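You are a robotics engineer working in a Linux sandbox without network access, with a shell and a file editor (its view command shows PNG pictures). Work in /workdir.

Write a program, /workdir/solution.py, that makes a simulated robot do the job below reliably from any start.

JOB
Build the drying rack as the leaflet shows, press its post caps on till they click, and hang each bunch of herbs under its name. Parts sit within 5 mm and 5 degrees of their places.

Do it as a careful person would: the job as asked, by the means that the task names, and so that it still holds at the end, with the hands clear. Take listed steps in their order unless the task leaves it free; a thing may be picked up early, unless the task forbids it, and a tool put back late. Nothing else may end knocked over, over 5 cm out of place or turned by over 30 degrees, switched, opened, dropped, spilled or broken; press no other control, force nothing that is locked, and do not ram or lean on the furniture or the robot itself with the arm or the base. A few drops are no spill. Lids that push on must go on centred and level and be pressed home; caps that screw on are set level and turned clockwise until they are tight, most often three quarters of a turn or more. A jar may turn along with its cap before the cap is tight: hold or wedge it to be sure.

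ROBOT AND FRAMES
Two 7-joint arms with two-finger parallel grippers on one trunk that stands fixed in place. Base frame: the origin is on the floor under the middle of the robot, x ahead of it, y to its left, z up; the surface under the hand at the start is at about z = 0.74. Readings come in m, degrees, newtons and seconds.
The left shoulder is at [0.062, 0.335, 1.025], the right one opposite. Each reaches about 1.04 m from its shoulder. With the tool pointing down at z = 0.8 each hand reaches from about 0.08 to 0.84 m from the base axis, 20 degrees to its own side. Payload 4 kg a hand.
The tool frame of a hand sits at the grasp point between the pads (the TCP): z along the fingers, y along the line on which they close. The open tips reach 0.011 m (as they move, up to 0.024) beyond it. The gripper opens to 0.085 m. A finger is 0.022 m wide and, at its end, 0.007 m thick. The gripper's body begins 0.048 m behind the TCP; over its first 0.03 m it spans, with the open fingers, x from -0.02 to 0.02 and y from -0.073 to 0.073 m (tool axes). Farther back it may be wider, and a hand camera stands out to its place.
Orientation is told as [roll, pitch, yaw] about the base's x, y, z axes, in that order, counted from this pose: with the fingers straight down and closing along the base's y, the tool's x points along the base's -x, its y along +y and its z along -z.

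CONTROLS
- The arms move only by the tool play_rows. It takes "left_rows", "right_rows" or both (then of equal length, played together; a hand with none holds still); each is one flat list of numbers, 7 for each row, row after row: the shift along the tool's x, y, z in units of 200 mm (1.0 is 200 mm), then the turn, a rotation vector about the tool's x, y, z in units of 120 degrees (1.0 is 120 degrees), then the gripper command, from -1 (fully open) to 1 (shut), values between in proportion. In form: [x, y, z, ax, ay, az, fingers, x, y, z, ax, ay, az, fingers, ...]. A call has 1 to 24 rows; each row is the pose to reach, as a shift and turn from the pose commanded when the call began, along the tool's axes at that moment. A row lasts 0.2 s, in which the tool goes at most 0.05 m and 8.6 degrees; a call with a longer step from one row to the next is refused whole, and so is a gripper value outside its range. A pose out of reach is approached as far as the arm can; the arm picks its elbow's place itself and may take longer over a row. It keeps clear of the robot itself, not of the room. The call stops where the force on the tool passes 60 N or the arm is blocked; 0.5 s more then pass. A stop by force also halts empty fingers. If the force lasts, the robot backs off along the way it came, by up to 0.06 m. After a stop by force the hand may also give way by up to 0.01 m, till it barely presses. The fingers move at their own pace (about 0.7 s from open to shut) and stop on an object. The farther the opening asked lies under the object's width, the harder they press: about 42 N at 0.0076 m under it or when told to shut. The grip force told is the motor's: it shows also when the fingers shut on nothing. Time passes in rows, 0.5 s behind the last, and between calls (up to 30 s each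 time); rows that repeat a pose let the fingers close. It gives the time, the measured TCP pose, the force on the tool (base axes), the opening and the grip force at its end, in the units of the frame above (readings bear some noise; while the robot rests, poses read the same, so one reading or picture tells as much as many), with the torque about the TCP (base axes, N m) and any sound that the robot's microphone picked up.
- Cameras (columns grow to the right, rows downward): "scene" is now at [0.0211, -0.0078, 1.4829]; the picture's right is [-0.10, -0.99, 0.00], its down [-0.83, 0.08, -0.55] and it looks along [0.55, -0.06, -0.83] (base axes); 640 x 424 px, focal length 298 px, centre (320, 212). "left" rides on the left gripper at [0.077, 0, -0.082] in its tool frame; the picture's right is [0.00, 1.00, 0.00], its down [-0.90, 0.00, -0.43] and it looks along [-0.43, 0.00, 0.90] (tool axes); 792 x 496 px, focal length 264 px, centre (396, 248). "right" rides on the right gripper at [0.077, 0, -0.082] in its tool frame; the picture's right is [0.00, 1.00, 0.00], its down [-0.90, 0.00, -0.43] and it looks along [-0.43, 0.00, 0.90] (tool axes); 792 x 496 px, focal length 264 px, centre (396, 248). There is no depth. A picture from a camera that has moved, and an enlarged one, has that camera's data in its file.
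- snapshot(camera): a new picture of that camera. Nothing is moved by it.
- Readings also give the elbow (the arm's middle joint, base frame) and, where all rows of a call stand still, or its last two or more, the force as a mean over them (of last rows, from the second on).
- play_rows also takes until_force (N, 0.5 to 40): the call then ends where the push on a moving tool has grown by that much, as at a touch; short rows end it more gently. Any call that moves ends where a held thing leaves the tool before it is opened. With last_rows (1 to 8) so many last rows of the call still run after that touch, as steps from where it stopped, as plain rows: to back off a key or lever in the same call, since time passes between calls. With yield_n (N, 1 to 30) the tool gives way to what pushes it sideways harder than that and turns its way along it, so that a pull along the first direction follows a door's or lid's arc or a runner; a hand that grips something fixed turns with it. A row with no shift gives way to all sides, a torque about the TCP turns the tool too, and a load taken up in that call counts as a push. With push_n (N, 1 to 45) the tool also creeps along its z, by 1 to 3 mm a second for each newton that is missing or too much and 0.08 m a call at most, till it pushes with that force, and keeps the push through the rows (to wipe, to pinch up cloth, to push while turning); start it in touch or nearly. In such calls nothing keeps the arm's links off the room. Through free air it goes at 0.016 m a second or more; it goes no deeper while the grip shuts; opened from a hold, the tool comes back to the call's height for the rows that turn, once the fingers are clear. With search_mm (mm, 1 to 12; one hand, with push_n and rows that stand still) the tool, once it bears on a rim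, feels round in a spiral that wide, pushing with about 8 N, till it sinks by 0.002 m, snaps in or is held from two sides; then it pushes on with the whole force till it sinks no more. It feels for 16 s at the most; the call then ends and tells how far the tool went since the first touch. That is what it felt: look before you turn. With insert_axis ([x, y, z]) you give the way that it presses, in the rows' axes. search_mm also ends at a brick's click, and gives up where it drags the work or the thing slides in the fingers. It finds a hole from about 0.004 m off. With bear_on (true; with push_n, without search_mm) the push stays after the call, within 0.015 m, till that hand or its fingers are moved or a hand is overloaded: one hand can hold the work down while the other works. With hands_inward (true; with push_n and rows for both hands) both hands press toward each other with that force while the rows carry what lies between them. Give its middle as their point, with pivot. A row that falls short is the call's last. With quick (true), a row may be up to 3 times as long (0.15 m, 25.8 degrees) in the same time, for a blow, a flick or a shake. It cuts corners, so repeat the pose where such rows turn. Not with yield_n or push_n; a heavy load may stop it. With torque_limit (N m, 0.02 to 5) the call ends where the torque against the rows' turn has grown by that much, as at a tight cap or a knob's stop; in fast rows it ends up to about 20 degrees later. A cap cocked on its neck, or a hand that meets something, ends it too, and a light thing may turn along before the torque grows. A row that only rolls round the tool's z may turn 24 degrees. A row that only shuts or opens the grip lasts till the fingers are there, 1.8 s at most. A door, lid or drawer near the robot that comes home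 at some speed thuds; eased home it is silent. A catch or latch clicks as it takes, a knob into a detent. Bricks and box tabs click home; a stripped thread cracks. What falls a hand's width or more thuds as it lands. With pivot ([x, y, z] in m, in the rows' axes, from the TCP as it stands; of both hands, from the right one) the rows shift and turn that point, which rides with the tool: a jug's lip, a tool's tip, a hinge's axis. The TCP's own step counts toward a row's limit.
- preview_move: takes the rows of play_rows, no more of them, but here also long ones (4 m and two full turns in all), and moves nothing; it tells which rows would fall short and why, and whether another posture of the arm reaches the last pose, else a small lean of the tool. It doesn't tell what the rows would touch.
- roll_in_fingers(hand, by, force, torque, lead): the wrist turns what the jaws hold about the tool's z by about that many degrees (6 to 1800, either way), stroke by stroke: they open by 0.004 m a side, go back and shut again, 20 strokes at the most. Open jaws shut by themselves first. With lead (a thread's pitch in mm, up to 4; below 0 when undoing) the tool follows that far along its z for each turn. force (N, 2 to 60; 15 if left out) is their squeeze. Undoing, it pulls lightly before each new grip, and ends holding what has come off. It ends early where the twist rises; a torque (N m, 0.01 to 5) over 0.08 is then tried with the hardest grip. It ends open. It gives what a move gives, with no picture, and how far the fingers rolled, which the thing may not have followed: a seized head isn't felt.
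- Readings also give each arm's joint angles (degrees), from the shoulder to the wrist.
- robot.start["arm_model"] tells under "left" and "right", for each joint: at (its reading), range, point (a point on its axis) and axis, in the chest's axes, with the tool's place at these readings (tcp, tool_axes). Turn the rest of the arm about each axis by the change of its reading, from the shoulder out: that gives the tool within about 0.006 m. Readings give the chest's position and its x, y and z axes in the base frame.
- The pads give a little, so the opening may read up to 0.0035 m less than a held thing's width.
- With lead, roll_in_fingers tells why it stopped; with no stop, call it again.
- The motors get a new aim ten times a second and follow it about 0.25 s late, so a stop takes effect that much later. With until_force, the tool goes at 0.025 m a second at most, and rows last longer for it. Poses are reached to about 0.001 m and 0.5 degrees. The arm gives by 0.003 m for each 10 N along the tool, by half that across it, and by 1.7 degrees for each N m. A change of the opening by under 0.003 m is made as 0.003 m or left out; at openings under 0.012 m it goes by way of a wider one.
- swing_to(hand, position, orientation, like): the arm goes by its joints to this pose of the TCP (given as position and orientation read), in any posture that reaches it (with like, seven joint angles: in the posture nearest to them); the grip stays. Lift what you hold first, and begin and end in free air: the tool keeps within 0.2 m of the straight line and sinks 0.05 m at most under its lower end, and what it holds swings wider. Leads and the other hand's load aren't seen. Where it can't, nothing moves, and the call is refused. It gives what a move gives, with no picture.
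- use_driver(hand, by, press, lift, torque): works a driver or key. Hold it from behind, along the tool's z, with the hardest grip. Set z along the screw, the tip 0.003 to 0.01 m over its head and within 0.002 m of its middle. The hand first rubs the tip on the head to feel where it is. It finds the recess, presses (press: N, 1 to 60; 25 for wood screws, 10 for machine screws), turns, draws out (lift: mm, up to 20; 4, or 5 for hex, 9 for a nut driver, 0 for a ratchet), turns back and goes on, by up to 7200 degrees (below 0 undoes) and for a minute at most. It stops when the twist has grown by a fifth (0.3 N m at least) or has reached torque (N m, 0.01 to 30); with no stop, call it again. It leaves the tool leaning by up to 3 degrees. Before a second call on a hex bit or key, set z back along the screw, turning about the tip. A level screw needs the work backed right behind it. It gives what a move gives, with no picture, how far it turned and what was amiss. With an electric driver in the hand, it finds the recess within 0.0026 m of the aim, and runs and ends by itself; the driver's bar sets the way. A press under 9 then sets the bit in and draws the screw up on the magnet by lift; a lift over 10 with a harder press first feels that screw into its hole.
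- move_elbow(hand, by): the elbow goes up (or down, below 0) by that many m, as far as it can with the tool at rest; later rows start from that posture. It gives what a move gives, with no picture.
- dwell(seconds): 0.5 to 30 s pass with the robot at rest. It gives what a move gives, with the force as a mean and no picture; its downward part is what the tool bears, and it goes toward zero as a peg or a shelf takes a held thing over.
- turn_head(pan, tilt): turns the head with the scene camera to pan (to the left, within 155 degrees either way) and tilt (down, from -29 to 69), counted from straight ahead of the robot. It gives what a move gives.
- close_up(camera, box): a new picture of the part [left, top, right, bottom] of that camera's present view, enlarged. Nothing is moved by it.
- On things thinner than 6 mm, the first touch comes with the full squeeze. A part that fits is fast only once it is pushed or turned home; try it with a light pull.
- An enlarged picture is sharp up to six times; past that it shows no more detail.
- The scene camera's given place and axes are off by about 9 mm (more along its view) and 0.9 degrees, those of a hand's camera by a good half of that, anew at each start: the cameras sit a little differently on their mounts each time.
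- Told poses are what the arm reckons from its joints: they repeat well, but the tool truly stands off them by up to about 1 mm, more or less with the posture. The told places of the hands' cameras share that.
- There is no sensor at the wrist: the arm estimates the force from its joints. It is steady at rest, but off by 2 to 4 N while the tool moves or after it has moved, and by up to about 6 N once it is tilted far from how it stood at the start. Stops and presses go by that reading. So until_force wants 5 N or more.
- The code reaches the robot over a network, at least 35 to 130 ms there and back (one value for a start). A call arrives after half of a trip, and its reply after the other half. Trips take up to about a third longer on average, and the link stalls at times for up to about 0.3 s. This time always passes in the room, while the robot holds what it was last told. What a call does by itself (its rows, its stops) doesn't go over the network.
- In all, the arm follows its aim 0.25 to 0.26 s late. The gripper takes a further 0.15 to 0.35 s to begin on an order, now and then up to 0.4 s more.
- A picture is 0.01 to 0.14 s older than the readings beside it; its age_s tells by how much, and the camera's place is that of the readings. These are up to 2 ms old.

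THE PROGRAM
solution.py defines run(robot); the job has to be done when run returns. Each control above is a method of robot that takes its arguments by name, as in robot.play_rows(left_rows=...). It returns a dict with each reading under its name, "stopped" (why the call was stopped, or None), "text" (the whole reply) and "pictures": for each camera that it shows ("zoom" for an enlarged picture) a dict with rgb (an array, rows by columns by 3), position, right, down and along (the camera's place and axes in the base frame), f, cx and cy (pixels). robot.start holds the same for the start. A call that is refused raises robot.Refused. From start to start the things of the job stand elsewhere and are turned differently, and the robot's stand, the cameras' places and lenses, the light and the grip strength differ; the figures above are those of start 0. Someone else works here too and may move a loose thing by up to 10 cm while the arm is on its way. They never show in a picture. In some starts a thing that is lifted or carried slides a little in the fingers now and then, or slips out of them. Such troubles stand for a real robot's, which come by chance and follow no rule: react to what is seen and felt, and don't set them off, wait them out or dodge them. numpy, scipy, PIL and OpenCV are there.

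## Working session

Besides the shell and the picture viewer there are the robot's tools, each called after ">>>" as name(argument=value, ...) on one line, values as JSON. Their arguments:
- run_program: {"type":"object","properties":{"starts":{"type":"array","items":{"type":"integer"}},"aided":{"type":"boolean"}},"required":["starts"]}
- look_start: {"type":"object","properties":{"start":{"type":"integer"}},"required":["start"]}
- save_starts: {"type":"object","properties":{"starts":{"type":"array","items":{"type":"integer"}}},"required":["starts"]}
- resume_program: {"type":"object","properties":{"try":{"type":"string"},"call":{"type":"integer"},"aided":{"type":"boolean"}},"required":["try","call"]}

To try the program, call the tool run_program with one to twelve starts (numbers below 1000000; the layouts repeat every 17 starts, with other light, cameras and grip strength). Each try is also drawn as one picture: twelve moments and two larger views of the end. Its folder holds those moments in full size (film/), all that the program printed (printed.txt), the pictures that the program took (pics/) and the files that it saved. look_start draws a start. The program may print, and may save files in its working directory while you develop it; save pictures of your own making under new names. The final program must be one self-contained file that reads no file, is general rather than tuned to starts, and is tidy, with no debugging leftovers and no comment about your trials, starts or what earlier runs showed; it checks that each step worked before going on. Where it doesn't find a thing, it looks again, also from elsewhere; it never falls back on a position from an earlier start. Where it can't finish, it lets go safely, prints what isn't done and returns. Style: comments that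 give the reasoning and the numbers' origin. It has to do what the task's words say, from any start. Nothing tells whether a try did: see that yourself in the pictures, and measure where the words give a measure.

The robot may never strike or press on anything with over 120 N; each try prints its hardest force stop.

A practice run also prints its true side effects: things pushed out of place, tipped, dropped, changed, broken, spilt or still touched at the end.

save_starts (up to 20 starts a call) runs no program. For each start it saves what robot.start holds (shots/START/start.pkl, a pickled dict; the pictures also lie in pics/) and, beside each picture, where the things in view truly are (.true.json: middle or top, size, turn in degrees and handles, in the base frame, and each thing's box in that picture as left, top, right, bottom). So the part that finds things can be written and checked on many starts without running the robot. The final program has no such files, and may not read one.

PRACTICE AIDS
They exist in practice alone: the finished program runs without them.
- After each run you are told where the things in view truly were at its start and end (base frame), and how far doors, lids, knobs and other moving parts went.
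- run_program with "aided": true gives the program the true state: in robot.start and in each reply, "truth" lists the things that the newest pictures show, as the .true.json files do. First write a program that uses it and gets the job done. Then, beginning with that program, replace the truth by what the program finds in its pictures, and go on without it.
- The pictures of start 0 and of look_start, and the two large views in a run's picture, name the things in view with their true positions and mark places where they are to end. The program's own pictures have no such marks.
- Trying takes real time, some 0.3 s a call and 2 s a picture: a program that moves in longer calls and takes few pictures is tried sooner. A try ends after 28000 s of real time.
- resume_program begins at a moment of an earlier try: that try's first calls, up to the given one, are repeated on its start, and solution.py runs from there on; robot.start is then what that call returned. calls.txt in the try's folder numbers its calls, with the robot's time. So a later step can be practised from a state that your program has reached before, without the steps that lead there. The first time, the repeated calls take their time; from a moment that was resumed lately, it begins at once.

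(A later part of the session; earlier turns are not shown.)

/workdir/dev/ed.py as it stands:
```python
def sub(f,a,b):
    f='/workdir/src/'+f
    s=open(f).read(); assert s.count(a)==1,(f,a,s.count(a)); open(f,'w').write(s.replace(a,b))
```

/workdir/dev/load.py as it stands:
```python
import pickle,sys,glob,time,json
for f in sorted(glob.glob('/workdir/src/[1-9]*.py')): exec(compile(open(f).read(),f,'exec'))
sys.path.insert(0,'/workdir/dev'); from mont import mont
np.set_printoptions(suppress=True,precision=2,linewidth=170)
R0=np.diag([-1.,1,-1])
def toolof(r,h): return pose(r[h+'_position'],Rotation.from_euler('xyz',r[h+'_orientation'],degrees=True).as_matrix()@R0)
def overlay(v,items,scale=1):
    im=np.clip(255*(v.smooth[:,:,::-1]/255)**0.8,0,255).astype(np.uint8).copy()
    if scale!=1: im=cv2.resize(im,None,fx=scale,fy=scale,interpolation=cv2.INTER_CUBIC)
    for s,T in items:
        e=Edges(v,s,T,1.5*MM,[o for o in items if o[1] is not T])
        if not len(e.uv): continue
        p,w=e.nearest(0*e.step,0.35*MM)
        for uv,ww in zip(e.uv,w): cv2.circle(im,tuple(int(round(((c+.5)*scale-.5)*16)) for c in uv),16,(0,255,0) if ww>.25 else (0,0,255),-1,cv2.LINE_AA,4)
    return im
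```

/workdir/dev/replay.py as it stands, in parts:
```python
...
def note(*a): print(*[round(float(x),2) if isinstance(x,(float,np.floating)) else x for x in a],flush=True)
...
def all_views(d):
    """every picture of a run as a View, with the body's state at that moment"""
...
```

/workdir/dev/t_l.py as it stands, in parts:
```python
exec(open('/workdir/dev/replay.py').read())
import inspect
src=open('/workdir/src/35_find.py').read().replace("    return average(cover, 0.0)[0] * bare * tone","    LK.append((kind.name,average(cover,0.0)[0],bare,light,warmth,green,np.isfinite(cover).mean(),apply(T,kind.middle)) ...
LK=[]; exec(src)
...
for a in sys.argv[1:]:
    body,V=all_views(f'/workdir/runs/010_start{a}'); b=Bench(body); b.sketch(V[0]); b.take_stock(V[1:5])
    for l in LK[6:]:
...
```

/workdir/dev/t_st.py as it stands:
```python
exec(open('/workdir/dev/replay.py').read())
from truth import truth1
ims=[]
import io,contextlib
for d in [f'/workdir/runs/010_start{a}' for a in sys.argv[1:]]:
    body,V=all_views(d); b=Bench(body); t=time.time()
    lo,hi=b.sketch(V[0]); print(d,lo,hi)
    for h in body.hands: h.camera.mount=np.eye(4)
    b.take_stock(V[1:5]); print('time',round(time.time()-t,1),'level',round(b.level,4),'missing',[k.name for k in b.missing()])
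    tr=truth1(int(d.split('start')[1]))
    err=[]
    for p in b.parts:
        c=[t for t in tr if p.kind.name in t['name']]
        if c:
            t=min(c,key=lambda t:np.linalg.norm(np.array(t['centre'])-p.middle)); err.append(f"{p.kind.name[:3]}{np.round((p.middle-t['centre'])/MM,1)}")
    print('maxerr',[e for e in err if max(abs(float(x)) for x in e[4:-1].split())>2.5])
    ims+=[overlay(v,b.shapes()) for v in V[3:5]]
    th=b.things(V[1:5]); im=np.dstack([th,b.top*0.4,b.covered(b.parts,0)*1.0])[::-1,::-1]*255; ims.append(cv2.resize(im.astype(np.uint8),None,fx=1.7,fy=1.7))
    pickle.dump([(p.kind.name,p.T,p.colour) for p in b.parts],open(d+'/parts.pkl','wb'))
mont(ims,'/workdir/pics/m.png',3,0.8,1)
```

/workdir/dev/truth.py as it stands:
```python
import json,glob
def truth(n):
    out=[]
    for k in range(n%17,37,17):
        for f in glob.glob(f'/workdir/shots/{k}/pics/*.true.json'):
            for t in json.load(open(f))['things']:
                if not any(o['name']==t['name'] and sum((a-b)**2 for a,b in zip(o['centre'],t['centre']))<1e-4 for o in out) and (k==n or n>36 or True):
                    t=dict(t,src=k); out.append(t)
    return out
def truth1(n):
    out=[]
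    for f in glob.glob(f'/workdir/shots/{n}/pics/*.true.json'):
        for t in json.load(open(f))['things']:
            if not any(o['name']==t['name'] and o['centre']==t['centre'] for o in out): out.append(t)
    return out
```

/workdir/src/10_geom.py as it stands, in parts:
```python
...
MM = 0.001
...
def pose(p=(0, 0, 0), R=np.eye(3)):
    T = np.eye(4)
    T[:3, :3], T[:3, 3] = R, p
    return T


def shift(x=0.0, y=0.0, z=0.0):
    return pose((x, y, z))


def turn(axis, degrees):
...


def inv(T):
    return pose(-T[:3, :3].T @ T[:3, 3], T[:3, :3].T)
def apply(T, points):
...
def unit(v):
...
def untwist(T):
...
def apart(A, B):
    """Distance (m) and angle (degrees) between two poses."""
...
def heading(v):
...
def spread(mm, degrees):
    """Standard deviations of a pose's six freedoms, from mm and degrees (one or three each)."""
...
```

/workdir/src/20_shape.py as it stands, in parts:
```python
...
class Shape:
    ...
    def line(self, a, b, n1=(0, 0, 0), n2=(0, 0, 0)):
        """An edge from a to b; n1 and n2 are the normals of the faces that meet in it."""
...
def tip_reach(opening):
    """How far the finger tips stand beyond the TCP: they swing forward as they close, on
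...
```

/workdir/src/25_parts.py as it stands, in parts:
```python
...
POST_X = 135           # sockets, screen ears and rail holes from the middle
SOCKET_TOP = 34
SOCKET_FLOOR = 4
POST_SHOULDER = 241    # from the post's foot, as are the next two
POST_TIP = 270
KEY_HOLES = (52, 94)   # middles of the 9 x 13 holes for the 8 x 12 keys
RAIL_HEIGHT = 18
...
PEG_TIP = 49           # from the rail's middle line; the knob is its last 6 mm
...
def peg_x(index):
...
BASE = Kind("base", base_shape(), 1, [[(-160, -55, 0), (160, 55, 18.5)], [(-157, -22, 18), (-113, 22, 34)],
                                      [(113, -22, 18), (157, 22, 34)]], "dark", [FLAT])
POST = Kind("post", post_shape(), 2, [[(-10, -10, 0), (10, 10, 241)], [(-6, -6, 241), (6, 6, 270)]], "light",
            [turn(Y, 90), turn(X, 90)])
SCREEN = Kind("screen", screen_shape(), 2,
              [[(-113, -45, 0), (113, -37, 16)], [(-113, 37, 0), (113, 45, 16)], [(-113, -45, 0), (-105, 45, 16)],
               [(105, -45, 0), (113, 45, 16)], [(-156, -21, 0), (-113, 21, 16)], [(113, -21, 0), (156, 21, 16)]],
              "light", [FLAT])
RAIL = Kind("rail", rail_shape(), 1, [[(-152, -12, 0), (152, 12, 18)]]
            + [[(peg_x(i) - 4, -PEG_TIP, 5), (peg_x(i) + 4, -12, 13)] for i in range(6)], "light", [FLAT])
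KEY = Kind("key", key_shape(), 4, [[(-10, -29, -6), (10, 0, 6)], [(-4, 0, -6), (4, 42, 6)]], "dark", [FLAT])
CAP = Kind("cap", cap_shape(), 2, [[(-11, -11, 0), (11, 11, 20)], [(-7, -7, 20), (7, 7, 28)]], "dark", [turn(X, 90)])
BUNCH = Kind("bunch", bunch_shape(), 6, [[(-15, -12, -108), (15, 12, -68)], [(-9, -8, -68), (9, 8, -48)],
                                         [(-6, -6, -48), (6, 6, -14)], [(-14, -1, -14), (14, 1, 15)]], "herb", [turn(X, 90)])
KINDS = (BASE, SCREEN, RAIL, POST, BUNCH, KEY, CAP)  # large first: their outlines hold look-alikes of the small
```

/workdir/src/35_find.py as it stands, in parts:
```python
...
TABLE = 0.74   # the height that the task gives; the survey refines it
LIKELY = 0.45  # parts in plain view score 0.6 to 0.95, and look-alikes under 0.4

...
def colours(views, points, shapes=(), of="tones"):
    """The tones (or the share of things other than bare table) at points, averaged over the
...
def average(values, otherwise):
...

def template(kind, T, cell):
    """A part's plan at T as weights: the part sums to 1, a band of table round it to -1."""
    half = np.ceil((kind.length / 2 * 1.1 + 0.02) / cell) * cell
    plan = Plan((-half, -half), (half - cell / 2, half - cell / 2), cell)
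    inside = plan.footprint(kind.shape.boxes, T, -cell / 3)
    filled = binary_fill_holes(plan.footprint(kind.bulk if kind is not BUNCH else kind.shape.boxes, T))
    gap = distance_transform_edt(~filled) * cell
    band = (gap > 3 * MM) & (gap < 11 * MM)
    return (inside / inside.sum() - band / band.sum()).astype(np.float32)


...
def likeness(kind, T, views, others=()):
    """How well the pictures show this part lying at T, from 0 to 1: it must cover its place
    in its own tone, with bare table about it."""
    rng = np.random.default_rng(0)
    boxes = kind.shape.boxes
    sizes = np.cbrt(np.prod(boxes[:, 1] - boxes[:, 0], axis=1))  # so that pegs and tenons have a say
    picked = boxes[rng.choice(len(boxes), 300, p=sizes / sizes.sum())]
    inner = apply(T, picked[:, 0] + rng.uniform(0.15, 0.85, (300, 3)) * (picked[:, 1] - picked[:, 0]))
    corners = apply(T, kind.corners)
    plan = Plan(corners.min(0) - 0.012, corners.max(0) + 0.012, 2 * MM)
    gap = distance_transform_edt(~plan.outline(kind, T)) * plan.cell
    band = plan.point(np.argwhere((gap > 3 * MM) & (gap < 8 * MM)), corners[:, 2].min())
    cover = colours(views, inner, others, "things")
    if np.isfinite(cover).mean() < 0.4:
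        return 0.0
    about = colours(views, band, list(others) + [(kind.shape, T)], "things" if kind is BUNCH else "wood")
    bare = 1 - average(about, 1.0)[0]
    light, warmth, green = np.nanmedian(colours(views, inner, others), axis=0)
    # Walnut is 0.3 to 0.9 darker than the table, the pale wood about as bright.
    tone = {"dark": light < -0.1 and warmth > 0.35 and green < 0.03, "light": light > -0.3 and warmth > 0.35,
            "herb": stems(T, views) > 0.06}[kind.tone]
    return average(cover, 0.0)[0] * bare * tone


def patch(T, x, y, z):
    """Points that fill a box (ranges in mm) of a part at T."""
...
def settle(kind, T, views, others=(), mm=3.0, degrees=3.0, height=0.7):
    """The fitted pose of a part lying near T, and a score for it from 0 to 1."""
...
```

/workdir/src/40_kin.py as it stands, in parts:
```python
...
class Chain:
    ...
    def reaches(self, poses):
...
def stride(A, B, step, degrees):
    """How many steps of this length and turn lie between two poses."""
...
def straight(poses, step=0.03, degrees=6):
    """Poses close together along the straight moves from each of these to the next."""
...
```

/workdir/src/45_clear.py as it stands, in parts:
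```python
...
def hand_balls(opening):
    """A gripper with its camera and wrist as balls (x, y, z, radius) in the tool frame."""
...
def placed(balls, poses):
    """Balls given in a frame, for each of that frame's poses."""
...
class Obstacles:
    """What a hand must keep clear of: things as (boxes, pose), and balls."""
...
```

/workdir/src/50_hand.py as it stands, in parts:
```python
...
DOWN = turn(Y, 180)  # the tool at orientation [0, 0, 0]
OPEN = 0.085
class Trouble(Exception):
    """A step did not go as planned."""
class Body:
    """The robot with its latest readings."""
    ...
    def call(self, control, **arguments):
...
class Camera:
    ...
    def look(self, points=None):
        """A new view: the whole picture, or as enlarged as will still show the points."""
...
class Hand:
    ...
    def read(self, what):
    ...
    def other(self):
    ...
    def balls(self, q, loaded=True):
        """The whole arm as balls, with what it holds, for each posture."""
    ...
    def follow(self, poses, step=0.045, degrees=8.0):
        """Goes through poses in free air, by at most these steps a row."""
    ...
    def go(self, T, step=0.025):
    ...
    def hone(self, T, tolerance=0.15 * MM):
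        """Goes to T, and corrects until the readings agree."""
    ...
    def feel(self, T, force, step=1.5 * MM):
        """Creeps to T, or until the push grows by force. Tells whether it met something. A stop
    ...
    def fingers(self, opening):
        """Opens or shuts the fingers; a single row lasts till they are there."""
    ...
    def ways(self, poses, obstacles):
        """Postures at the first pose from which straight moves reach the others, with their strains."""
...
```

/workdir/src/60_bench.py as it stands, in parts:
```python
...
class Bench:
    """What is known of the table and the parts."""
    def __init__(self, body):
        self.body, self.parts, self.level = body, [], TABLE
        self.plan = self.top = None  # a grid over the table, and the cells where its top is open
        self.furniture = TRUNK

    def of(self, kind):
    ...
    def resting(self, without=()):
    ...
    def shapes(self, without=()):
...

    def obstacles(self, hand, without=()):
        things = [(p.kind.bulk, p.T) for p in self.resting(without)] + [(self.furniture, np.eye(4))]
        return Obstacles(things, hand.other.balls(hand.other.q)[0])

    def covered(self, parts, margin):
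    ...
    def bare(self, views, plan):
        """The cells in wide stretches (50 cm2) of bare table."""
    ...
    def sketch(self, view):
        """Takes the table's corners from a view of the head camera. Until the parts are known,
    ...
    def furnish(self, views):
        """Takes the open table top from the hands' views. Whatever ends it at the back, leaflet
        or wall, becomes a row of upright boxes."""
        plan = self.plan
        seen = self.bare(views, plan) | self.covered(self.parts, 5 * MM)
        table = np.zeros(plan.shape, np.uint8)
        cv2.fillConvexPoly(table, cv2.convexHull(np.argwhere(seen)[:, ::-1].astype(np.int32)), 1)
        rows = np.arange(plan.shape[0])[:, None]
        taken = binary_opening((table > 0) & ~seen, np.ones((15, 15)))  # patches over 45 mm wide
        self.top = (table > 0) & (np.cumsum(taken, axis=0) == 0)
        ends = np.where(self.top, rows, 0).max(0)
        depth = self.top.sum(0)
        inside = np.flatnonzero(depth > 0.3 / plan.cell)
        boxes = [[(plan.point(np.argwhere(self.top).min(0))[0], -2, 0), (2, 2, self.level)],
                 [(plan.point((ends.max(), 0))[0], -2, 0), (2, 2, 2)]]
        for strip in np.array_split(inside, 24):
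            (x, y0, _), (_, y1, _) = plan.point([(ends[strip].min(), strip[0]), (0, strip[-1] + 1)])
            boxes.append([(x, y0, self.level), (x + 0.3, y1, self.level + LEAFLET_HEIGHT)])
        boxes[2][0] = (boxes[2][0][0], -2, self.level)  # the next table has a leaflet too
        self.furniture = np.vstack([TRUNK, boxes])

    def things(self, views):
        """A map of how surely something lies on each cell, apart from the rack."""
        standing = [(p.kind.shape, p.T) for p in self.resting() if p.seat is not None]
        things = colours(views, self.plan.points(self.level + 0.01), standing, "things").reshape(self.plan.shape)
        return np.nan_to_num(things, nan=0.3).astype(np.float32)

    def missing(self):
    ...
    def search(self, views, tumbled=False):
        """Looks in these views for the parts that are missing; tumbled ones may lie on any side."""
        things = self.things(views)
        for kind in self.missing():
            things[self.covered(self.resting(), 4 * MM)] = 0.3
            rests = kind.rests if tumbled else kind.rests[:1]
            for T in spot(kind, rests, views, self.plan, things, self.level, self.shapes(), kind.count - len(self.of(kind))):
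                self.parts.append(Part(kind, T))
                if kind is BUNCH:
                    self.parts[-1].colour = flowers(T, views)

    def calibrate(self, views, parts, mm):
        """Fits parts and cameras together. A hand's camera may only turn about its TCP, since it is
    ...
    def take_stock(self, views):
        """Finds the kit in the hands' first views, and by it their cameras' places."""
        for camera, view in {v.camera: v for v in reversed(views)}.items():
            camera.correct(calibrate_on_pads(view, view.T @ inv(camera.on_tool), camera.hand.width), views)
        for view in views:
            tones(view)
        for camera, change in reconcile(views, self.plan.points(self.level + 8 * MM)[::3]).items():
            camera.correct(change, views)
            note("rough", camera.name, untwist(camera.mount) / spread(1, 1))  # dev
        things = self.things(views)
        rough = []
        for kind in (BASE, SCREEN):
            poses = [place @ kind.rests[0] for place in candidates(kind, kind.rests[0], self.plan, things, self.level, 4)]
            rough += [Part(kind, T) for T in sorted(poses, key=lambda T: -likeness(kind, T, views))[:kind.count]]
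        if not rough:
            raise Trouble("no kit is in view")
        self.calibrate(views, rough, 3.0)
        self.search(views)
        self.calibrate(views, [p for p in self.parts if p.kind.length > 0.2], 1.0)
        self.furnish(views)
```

```bash
cd /workdir/dev && python3 - <<'EOF'
from ed import sub
sub('35_find.py','LIKELY = 0.45  # parts in plain view score 0.6 to 0.95, and look-alikes under 0.4','LIKELY = 0.47  # parts in plain view score 0.6 to 0.95, and look-alikes under 0.45')
sub('35_find.py','np.isfinite(cover).mean() < 0.4','np.isfinite(cover).mean() < 0.25')
sub('25_parts.py','KINDS = (BASE, SCREEN, RAIL,','KINDS = (SCREEN, BASE, RAIL,')
sub('60_bench.py','''        self.plan = self.top = None  # a grid over the table, and the cells where its top is open
''','''        self.plan = self.top = None  # a grid over the table, and the cells where its top is open
        self.reserved = []           # the room that the rack will take, as (boxes, pose)
''')
sub('60_bench.py','''    def obstacles(self, hand, without=()):
        things = [(p.kind.bulk, p.T) for p in self.resting(without)] + [(self.furniture, np.eye(4))]
        return Obstacles(things, hand.other.balls(hand.other.q)[0])
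''','''    def obstacles(self, without=(), arm=None, later=False):
        """The furniture and the parts, with an arm if one is named, and later on with the whole rack."""
        things = [(p.kind.bulk, p.T) for p in self.resting(without)] + [(self.furniture, np.eye(4))]
        return Obstacles(things + self.reserved * later, arm.balls(arm.q)[0] if arm else [])
''')
sub('60_bench.py','''        plan = self.plan
        seen = self.bare(views, plan) | self.covered(self.parts, 5 * MM)
        table = np.zeros(plan.shape, np.uint8)
        cv2.fillConvexPoly(table, cv2.convexHull(np.argwhere(seen)[:, ::-1].astype(np.int32)), 1)
        rows = np.arange(plan.shape[0])[:, None]
        taken = binary_opening((table > 0) & ~seen, np.ones((15, 15)))  # patches over 45 mm wide
        self.top = (table > 0) & (np.cumsum(taken, axis=0) == 0)
        ends = np.where(self.top, rows, 0).max(0)
''','''        plan = self.plan
        seen = self.bare(views, plan) | self.covered(self.parts, 5 * MM)
        taken = binary_opening(hull(seen) & ~seen, np.ones((15, 15)))  # patches over 45 mm wide
        self.top = hull(seen) & (np.cumsum(taken, axis=0) == 0)
        ends = np.where(self.top, np.arange(plan.shape[0])[:, None], 0).max(0)
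''')
sub('60_bench.py','''        boxes = [[(plan.point(np.argwhere(self.top).min(0))[0], -2, 0), (2, 2, self.level)],
''','''        # The finger tips have to come close to the table, so its box ends 8 mm lower.
        boxes = [[(plan.point(np.argwhere(self.top).min(0))[0], -2, 0), (2, 2, self.level - 8 * MM)],
''')
sub('60_bench.py','''        return np.nan_to_num(things, nan=0.3).astype(np.float32)''','''        return (np.nan_to_num(things, nan=0.3) * self.top).astype(np.float32)''')
sub('60_bench.py','''        things = self.things(views)
        rough = []''','''        self.top = hull(self.bare(views, self.plan))
        things = self.things(views)
        rough = []''')
sub('60_bench.py','''        self.calibrate(views, [p for p in self.parts if p.kind.length > 0.2], 1.0)
        self.furnish(views)
''','''        self.calibrate(views, [p for p in self.parts if p.kind.length > 0.2] or rough, 1.0)

    def confirm(self, part, views):
        """Fits a lying part anew, and tells whether it is still there."""
        T, score = settle(part.kind, part.T, views, self.shapes([part]), 2.0, 1.0 if part.kind.length > 0.2 else 5.0)
        note("confirm", part.kind.name, score, untwist(inv(part.T) @ T) / spread(1, 1))  # dev
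        if score > LIKELY:
            part.T = T
        return score > LIKELY
''')
sub('35_find.py','''def template(''','''def hull(mask):
    outline = cv2.convexHull(np.argwhere(mask)[:, ::-1].astype(np.int32))
    return cv2.fillConvexPoly(np.zeros(mask.shape, np.uint8), outline, 1) > 0


def template(''')
EOF
cd .. && cat > src/55_holds.py <<'EOF'
# ---------------------------------------------------------------- how the parts are held, and where they go

class Hold:
    """How a kind of part is held. places are (point between the pads in mm, closing axis or None
    for a round part, width in mm). For building it in, the fingers must lean towards the part's
    axis along by (least, best, most) degrees. camera is what it costs to have the camera on the
    side that this axis points to, and on the other. The tips stay floor mm above the table."""

    def __init__(self, places, along, lean, camera=(0, 0), floor=1.2):
        self.places, self.along, self.lean, self.camera, self.floor = places, along, lean, camera, floor * MM

    def grips(self, T, level):
        """Every way to take a part that lies at T, as (its pose in the tool frame, width, lean)."""
        for point, axis, width in self.places:
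            if axis is not None:
                closings = [T[:3, :3] @ axis]
            else:
                closings = [unit(np.cross(T[:3, 2], Z))] if abs(T[2, 2]) < 0.7 else [X, Y, unit(X + Y), unit(X - Y)]
            p = apply(T, np.array(point) * MM)
            for closing, flip, lean in itertools.product(closings, (0, 180), np.arange(-45, 46, 7.5)):
                if abs(closing[2]) < 0.3:
                    tool = turn(Z, heading(closing) + 90 + flip) @ DOWN @ turn(Y, lean)
                    ahead = tool[:3, 2]
                    lowest = level + self.floor + 11 * MM * np.hypot(*ahead[:2])  # a leaning pad's corner dips
                    tool[:3, 3] = p + ahead * (min(0.01, (lowest - p[2]) / ahead[2]) - tip_reach(width * MM))
                    yield inv(tool) @ T, width * MM, lean

    def awkwardness(self, grip):
        """How ill a grip suits building the part in; infinite if it won't do."""
        side, _, ahead = grip[:3, :3] @ self.along
        least, best, most = self.lean
        lean = np.degrees(np.arcsin(np.clip(ahead, -1, 1)))
        return ((lean - best) / 20) ** 2 + self.camera[int(side < 0)] if least <= lean <= most else np.inf


# The leans keep the hand off the rack and let its camera see the joint.
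HOLDS = {
    BASE: Hold([((x, 0, 27), axis, 44) for x in (-POST_X, POST_X) for axis in (X, Y)], X, (-90, 0, 90), floor=20.5),
    POST: Hold([((0, 0, 118), axis, 20) for axis in (X, Y)], -Z, (12, 30, 48), (0, np.inf)),
    KEY: Hold([((0, -17, 0), X, 20), ((0, -17, 0), Z, 12)], Y, (18, 30, 40), (np.inf, 0)),
    SCREEN: Hold([((0, y, 8), Y, 8) for y in (-41, 41)], X, (-16, 0, 16), floor=5),
    RAIL: Hold([((0, 0, 9), Y, 24)], X, (-25, 0, 25), floor=2),
    CAP: Hold([((0, 0, 11), None, 22)], -Z, (18, 35, 62), (0, 0.7)),
    BUNCH: Hold([((0, 0, -28), None, 12)], -Z, (-10, 12, 35), (0.7, 0)),
}


class Seat:
    """A place in the rack, in mm. The part goes the last depth mm along way, first meeting the
    rack at the joints, and is then lowered by drop. It may be turned by any of turns about axis."""

    def __init__(self, name, kind, place, way, depth, joints, turns=(0, 180), axis=Z, drop=0.0):
        self.name, self.kind, self.T, self.way = name, kind, pose(np.array(place) * MM), way
        self.depth, self.joints, self.drop = depth * MM, np.array(joints) * MM, drop * MM
        self.turns = [turn(axis, angle) for angle in turns]
        self.part = None

    def before(self, distance):
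        """The part's pose in the rack's frame, that far short of the end of its way in."""
        return pose(self.drop * Z - distance * self.way) @ self.T


def leaflet():
    """The seats in the leaflet's order."""
    sides = (("left", -POST_X), ("right", POST_X))
    top, shoulder = SOCKET_FLOOR + POST_TIP, SOCKET_FLOOR + POST_SHOULDER
    tips = [(x, 0, top) for _, x in sides]
    seats = [Seat(f"the {side} post", POST, (x, 0, SOCKET_FLOOR), -Z, SOCKET_TOP - SOCKET_FLOOR, [(x, 0, SOCKET_TOP)])
             for side, x in sides]
    for name, z in zip(("lower", "upper"), SOCKET_FLOOR + np.array(KEY_HOLES)):
        seats += [Seat(f"the {name} {side} key", KEY, (x, -10, z), Y, 42, [(x, -10, z)], axis=Y) for side, x in sides]
        seats.append(Seat(f"the {name} screen", SCREEN, (0, 0, z + 6), -Z, top - z - 6, tips))
    seats.append(Seat("the rail", RAIL, (0, 0, shoulder), -Z, top - shoulder, tips, turns=(0,)))
    z = shoulder + RAIL_HEIGHT
    seats += [Seat(f"the {side} cap", CAP, (x, 0, z), -Z, top - z, [(x, 0, top)], range(0, 360, 45)) for side, x in sides]
    # The leaflet has the loops 29 mm before the rail's middle line. A loop's top corner comes to
    # rest on the peg when its middle is 7.8 mm under the peg's axis.
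    z = shoulder + RAIL_HEIGHT / 2
    return seats + [Seat(f"the {herb}", BUNCH, (peg_x(i), -29, z - 7.8), Y, PEG_TIP - 29, [(peg_x(i), -PEG_TIP, z)], drop=7.8)
                    for i, herb in enumerate(HERBS)]


EOF
cat > src/70_handling.py <<'EOF'
# ---------------------------------------------------------------- looking about, taking and laying down

class Lost(Trouble):
    """A part is not where it was thought to be."""


class Grasp:
    """A hand's way to take a part: grip is the part's pose in the tool frame, opening how wide
    the fingers come down, and goal the pose to which the part can then be carried."""

    def __init__(self, hand, grip, width, opening, goal, cost):
        self.hand, self.grip, self.width, self.opening, self.goal, self.cost = hand, grip, width, opening, goal, cost

    def approach(self, T):
        tool = T @ inv(self.grip)
        return [tool @ shift(z=-0.08), tool]


class Handler:
    """Moves the hands about the table, and loose parts with them."""

    def __init__(self, robot):
        self.body = Body(robot)
        self.hands, self.bench = self.body.hands, Bench(self.body)

    def free_hands(self):
        return [hand for hand in self.hands if not hand.load]

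    def park(self, hand):
        """Takes a hand back beside its shoulder, where it is out of the other's way."""
        T = shift(0.32, 0.52 * hand.side, 1.08) @ turn(Z, 180 + 45 * hand.side) @ DOWN
        if apart(hand.tool, T)[0] > 0.02:
            hand.travel([T], self.bench.obstacles(arm=hand.other))

    def travel(self, hand, poses, alone=True):
        if alone:
            self.park(hand.other)
        hand.travel(poses, self.bench.obstacles(arm=hand.other))

    # ---- looking

    def visit(self, target, directions, distance, hands=None, alone=True):
        """Brings a free hand's camera to look at target along one of these directions, the
        earlier the better. Returns the camera, or None if no hand can."""
        options = []
        for hand in hands or self.free_hands():
            obstacles = self.bench.obstacles(arm=None if alone else hand.other)
            for (rank, direction), roll in itertools.product(enumerate(unit(directions)), (0, 90, 180, 270)):
                right = unit(np.cross(direction, Z + 0.01 * X))
                eye = pose(target - distance * direction, np.array([right, np.cross(direction, right), direction]).T)
                # The target goes 10 degrees above the picture's middle, clear of the fingers.
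                tool = eye @ turn(Z, roll) @ turn(X, -10) @ inv(hand.camera.on_tool)
                if obstacles.gap(placed(hand_balls(OPEN), tool))[0] > 0.025:
                    goals, strains = hand.ways([tool], obstacles)
                    options += [(s + 0.4 * rank + np.linalg.norm(q - hand.q) / 150, hand, tool) for q, s in zip(goals, strains)]
                if roll == 270 and options and min(o[0] for o in options) < 0.4 * rank + 2:
                    break
        if not options:
            return None
        _, hand, tool = min(options, key=lambda option: option[0])
        hand.opening = OPEN
        self.travel(hand, [tool], alone)
        if hand.width < OPEN - 0.005:
            hand.fingers(OPEN)
        return hand.camera

    def overlook(self, point, distance=0.33):
        """A view from above of the table about a point, or None."""
        out = unit(np.r_[point[:2], 0])
        camera = self.visit(np.r_[point[:2], self.bench.level], [lean * out - Z for lean in (0, 0.3, 0.6, 1.0)], distance)
        return camera and camera.look()

    def survey(self):
        """Finds the table and the kit. Each hand looks twice, turned half round in between, which
        shows up how its camera sits on it."""
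        bench = self.bench
        self.body.call("turn_head", pan=0, tilt=50)
        lo, hi = bench.sketch(self.body.scene.look())
        views = []
        for ahead, aside, up, attitude in ((0.09, 0.28, 0.33, DOWN), (0.2, 0.25, 0.32, turn(Z, 180) @ DOWN @ turn(Y, 25))):
            for hand in self.hands[::-1]:
                place = shift(lo[0] + ahead, (lo[1] + hi[1]) / 2 + aside * hand.side, TABLE + up)
                self.travel(hand, [place @ attitude], alone=False)
                views.append(hand.camera.look())
        bench.take_stock(views)
        self.recover(views=views)
        bench.furnish(views)

    def recover(self, near=None, views=()):
        """Looks for the parts that are missing, first near a point and then all over the table."""
        bench = self.bench
        cells = bench.plan.point(np.argwhere(bench.top))
        lo, hi = cells.min(0), cells.max(0)
        points = [lo + (hi - lo) * (u, v, 0) for u in (0.2, 0.6) for v in (0.15, 0.5, 0.85)]
        if near is not None:
            points = [near] + sorted(points, key=lambda p: np.linalg.norm(p - near))
        views = list(views)
        for point in points:
            if not bench.missing():
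                return
            view = self.overlook(point)
            if view:
                views.append(view)
                bench.search(views[-3:], tumbled=True)
        if bench.missing():
            raise Trouble("not found: " + ", ".join(kind.name for kind in bench.missing()))

    # ---- taking

    def grasps(self, part, T, hands, onward, building, later=False, enough=4):
        """The best few ways to take a part that lies at T and to carry on with it. onward are
        the chains of poses, any one of which the part has to follow after a free move."""
        hold, options = HOLDS[part.kind], []
        obstacles = self.bench.obstacles([part], later=later)
        beyond = self.bench.obstacles([part])
        for grip, width, lean in hold.grips(T, self.bench.level):
            cost = hold.awkwardness(grip) if building else (lean / 20) ** 2 if abs(lean) <= 30 else np.inf
            if not np.isfinite(cost):
                continue
            for slack in (6 * MM, 3 * MM):
                grasp = Grasp(None, grip, width, width + 2 * slack, None, 0)
                gap = obstacles.gap(placed(hand_balls(grasp.opening), straight(grasp.approach(T), 0.01))).min()
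                if gap > 3 * MM:
                    break
            if gap < 1 * MM:
                continue
            cost += 2 * max(0, 1 - gap / (8 * MM)) + (slack < 6 * MM) / 2
            for chain in onward or [[]]:
                tools = [U @ inv(grip) for U in chain]
                if not tools or beyond.gap(placed(hand_balls(width + 6 * MM), straight(tools, 0.01))).min() > 2 * MM:
                    options += [(cost + hand.chain.stretch(grasp.approach(T) + tools), hand, grasp, chain, tools, cost)
                                for hand in hands if hand.chain.reaches(grasp.approach(T) + tools)]
        found, takes = [], {}
        for _, hand, grasp, chain, tools, cost in sorted(options, key=lambda option: option[0]):
            if (hand, grasp) not in takes:
                takes[hand, grasp] = hand.ways(grasp.approach(T), obstacles)
            first, strain = takes[hand, grasp]
            if len(first):
                second, more = hand.ways(tools, beyond) if tools else (first, strain)
                total = (strain + np.linalg.norm(first - hand.q, axis=1) / 300)[:, None] + more + cdist(first, second) / 150
                if total.size:
                    found.append(Grasp(hand, grasp.grip, grasp.width, grasp.opening, chain[-1] if chain else None, cost + total.min()))
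            if len(found) >= enough:
                break
        return sorted(found, key=lambda grasp: grasp.cost)

    def take(self, part, grasp, then=None):
        """Looks at the part from close by and shuts the fingers on it. then are the tool's poses
        that are to follow; by default the part is lifted."""
        hand, bench = grasp.hand, self.bench
        hand.opening = min(hand.opening, OPEN)
        approach = grasp.approach(part.T)
        self.travel(hand, approach + (then or [shift(z=0.05) @ approach[-1]]))
        hand.fingers(grasp.opening)
        corners = apply(part.T, part.kind.corners)
        view = hand.camera.look(np.vstack([corners - 0.015, corners + 0.015]))
        if not bench.confirm(part, [view]):
            bench.parts.remove(part)
            raise Lost(f"the {part.kind.name} is not where it lay", part.middle)
        # The same grip as planned, but level and at the right height for the part as it now lies.
        grip = min((g for g, _, _ in HOLDS[part.kind].grips(part.T, bench.level)), key=lambda g: stride(g, grasp.grip, 0.01, 10))
        tool = part.T @ inv(grip)
        hand.follow([tool @ shift(z=-0.045), tool @ shift(z=-0.035)], 0.02)
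        if hand.feel(tool, 9, 3.5 * MM):
            hand.go(tool @ shift(z=-0.08))
            raise Trouble(f"the fingers met something on their way to the {part.kind.name}")
        hand.hone(tool, 0.3 * MM)
        hand.fingers(grasp.width - 8 * MM)  # that far under its width gives the full squeeze
        note("took", part.kind.name, hand.width / MM, float(hand.read("finger_force")), hand.read("wrist_force"))  # dev
        if not -5 * MM < hand.width - grasp.width < 3 * MM:
            hand.fingers(grasp.opening)
            hand.go(tool @ shift(z=-0.08))
            raise Trouble(f"the fingers missed the {part.kind.name}")
        hand.load, hand.grip, hand.gripped = part, inv(tool) @ part.T, hand.width
        if then is None:
            hand.go(shift(z=0.05) @ hand.tool, 0.015)

    def let_go(self, hand, back=0.07):
        """Opens the fingers by 4 mm a side and draws the hand back along them."""
        part, hand.load = hand.load, None
        part.T = hand.tool @ hand.grip
        hand.fingers(hand.gripped + 0.01)
        hand.go(hand.tool @ shift(z=-back), 0.015)

    # ---- laying down

    def free_places(self, part, keep_off):
        """Poses in which a part can lie well clear of the others and of the cells keep_off,
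        those nearest to the robot's easy reach first."""
        bench, kind = self.bench, part.kind
        taken = ~bench.top | bench.covered(bench.resting([part]), 0) | keep_off
        room = (distance_transform_edt(~taken) * bench.plan.cell).astype(np.float32)
        rest = kind.rests[0] if part.kind in (BUNCH, CAP) else min(kind.rests, key=lambda R: -abs(R[2, :3] @ part.T[2, :3]))
        places = []
        for yaw in range(0, 360, 30):
            T = turn(Z, yaw) @ rest
            least = cv2.erode(room, (template(kind, T, bench.plan.cell, solid=True)).astype(np.uint8))[::6, ::6]
            for index in np.argwhere(least > 12 * MM):
                p = bench.plan.point(6 * index, bench.level)
                cost = np.linalg.norm((p - part.middle) * (1, 1, 0)) + abs(p[0] - 0.5) + 10 * max(0, 0.03 - least[tuple(index)])
                places.append((cost, pose(p) @ T))
        return [T for _, T in sorted(places, key=lambda place: place[0])]

    def put_down(self, hand, T):
        part = hand.load
        tool = T @ inv(hand.grip)
        self.travel(hand, [shift(z=0.05) @ tool, tool])
        hand.go(shift(z=0.015) @ tool, 0.015)
        hand.feel(shift(z=-0.5 * MM) @ tool, 6)
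        self.let_go(hand)
        part.T = T
        if not self.bench.confirm(part, [hand.camera.look()]):
            self.bench.parts.remove(part)
            raise Lost(f"the {part.kind.name} did not stay where it was put", part.middle)


EOF
```

```text
(no output)
```

```bash
cd /workdir/dev && cat > t_lab.py <<'EOF'
exec(open('/workdir/dev/replay.py').read())
note=lambda *a:None
for a in sys.argv[1:]:
    body,V=all_views(f'/workdir/runs/010_start{a}'); b=Bench(body); b.sketch(V[0]); b.take_stock(V[1:5])
    T=b.of(RAIL)[0].T
    L=np.array([average(colours(V[1:5],patch(T,(peg_x(i)-15,peg_x(i)+15),(-6,6),(18,18))),0.) for i in range(6)])
    F=np.array([p.colour for p in b.of(BUNCH)])
    C=cdist(L[:,1:]*(1,2),F[:,1:]*(1,2))**2; i,j=linear_sum_assignment(C)
    best=sorted(C[range(6),list(p)].sum() for p in itertools.permutations(range(6)))[:2]
    print(a,np.array(best),[k.name for k in b.missing()]); print(*L); print(*F[j])
EOF
sed -i 's/^class Seat:/HERBS = ("lavender", "marigold", "mint", "rose", "chamomile", "cornflower")\n\n\nclass Seat:/' ../src/55_holds.py
python3 t_lab.py 9 12 & python3 t_lab.py 10 7 > /tmp/b.txt; wait; cat /tmp/b.txt
```

```text
9 [0.17 0.53] []
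[ 0.08  0.17 -0.35] [-0.05  1.39  0.04] [0.17 0.42 0.17] [ 0.17  0.65 -0.36] [ 0.58  0.34 -0.01] [ 0.07 -0.21 -0.1 ]
[-0.38  0.1  -0.21] [-0.32  1.36  0.06] [-0.55  0.47  0.27] [-0.22  0.66 -0.33] [0.22 0.51 0.02] [-0.38 -0.32 -0.12]
12 [0.14 0.51] ['post']
[ 0.05  0.16 -0.34] [-0.1   1.39  0.02] [0.07 0.42 0.2 ] [ 0.08  0.67 -0.37] [ 0.52  0.39 -0.01] [-0.01 -0.3  -0.09]
[-0.47  0.08 -0.21] [-0.35  1.27  0.03] [-0.7   0.42  0.25] [-0.19  0.66 -0.33] [0.08 0.51 0.03] [-0.41 -0.29 -0.12]
10 [0.13 0.55] []
[ 0.04  0.22 -0.31] [-0.13  1.34  0.02] [-0.01  0.43  0.2 ] [ 0.02  0.65 -0.37] [ 0.42  0.37 -0.02] [-0.11 -0.3  -0.1 ]
[-0.48  0.06 -0.19] [-0.41  1.23  0.02] [-0.72  0.45  0.25] [-0.33  0.63 -0.32] [-0.04  0.48  0.02] [-0.48 -0.3  -0.12]
7 [0.15 0.54] []
[ 0.12  0.17 -0.33] [-0.01  1.35  0.01] [0.17 0.42 0.18] [ 0.18  0.66 -0.36] [ 0.59  0.38 -0.02] [ 0.1  -0.21 -0.1 ]
[-0.4   0.08 -0.2 ] [-0.34  1.26  0.02] [-0.66  0.44  0.26] [-0.2   0.66 -0.33] [0.1  0.5  0.02] [-0.4  -0.31 -0.12]
```

```bash
cd /workdir/dev && sed -i 's/b.take_stock(V\[1:5\]); print/b.take_stock(V[1:5]); b.furnish(V[1:5]); print/' t_st.py && python3 t_st.py 12 | grep -vE '^(rough|camera|pads|/w)'
```

```text
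screen [0.78 0.62 0.31 0.  ]
base [0.81 0.   0.  ]
rail [0.85 0.85 0.19]
post [0.83 0.   0.   0.  ]
bunch [0.81 0.78 0.77 0.77 0.76 0.66 0.   0.  ]
key [0.96 0.94 0.89 0.89 0.   0.  ]
cap [0.94 0.9  0.   0.  ]
time 9.7 level 0.7409 missing ['post']
maxerr []
```

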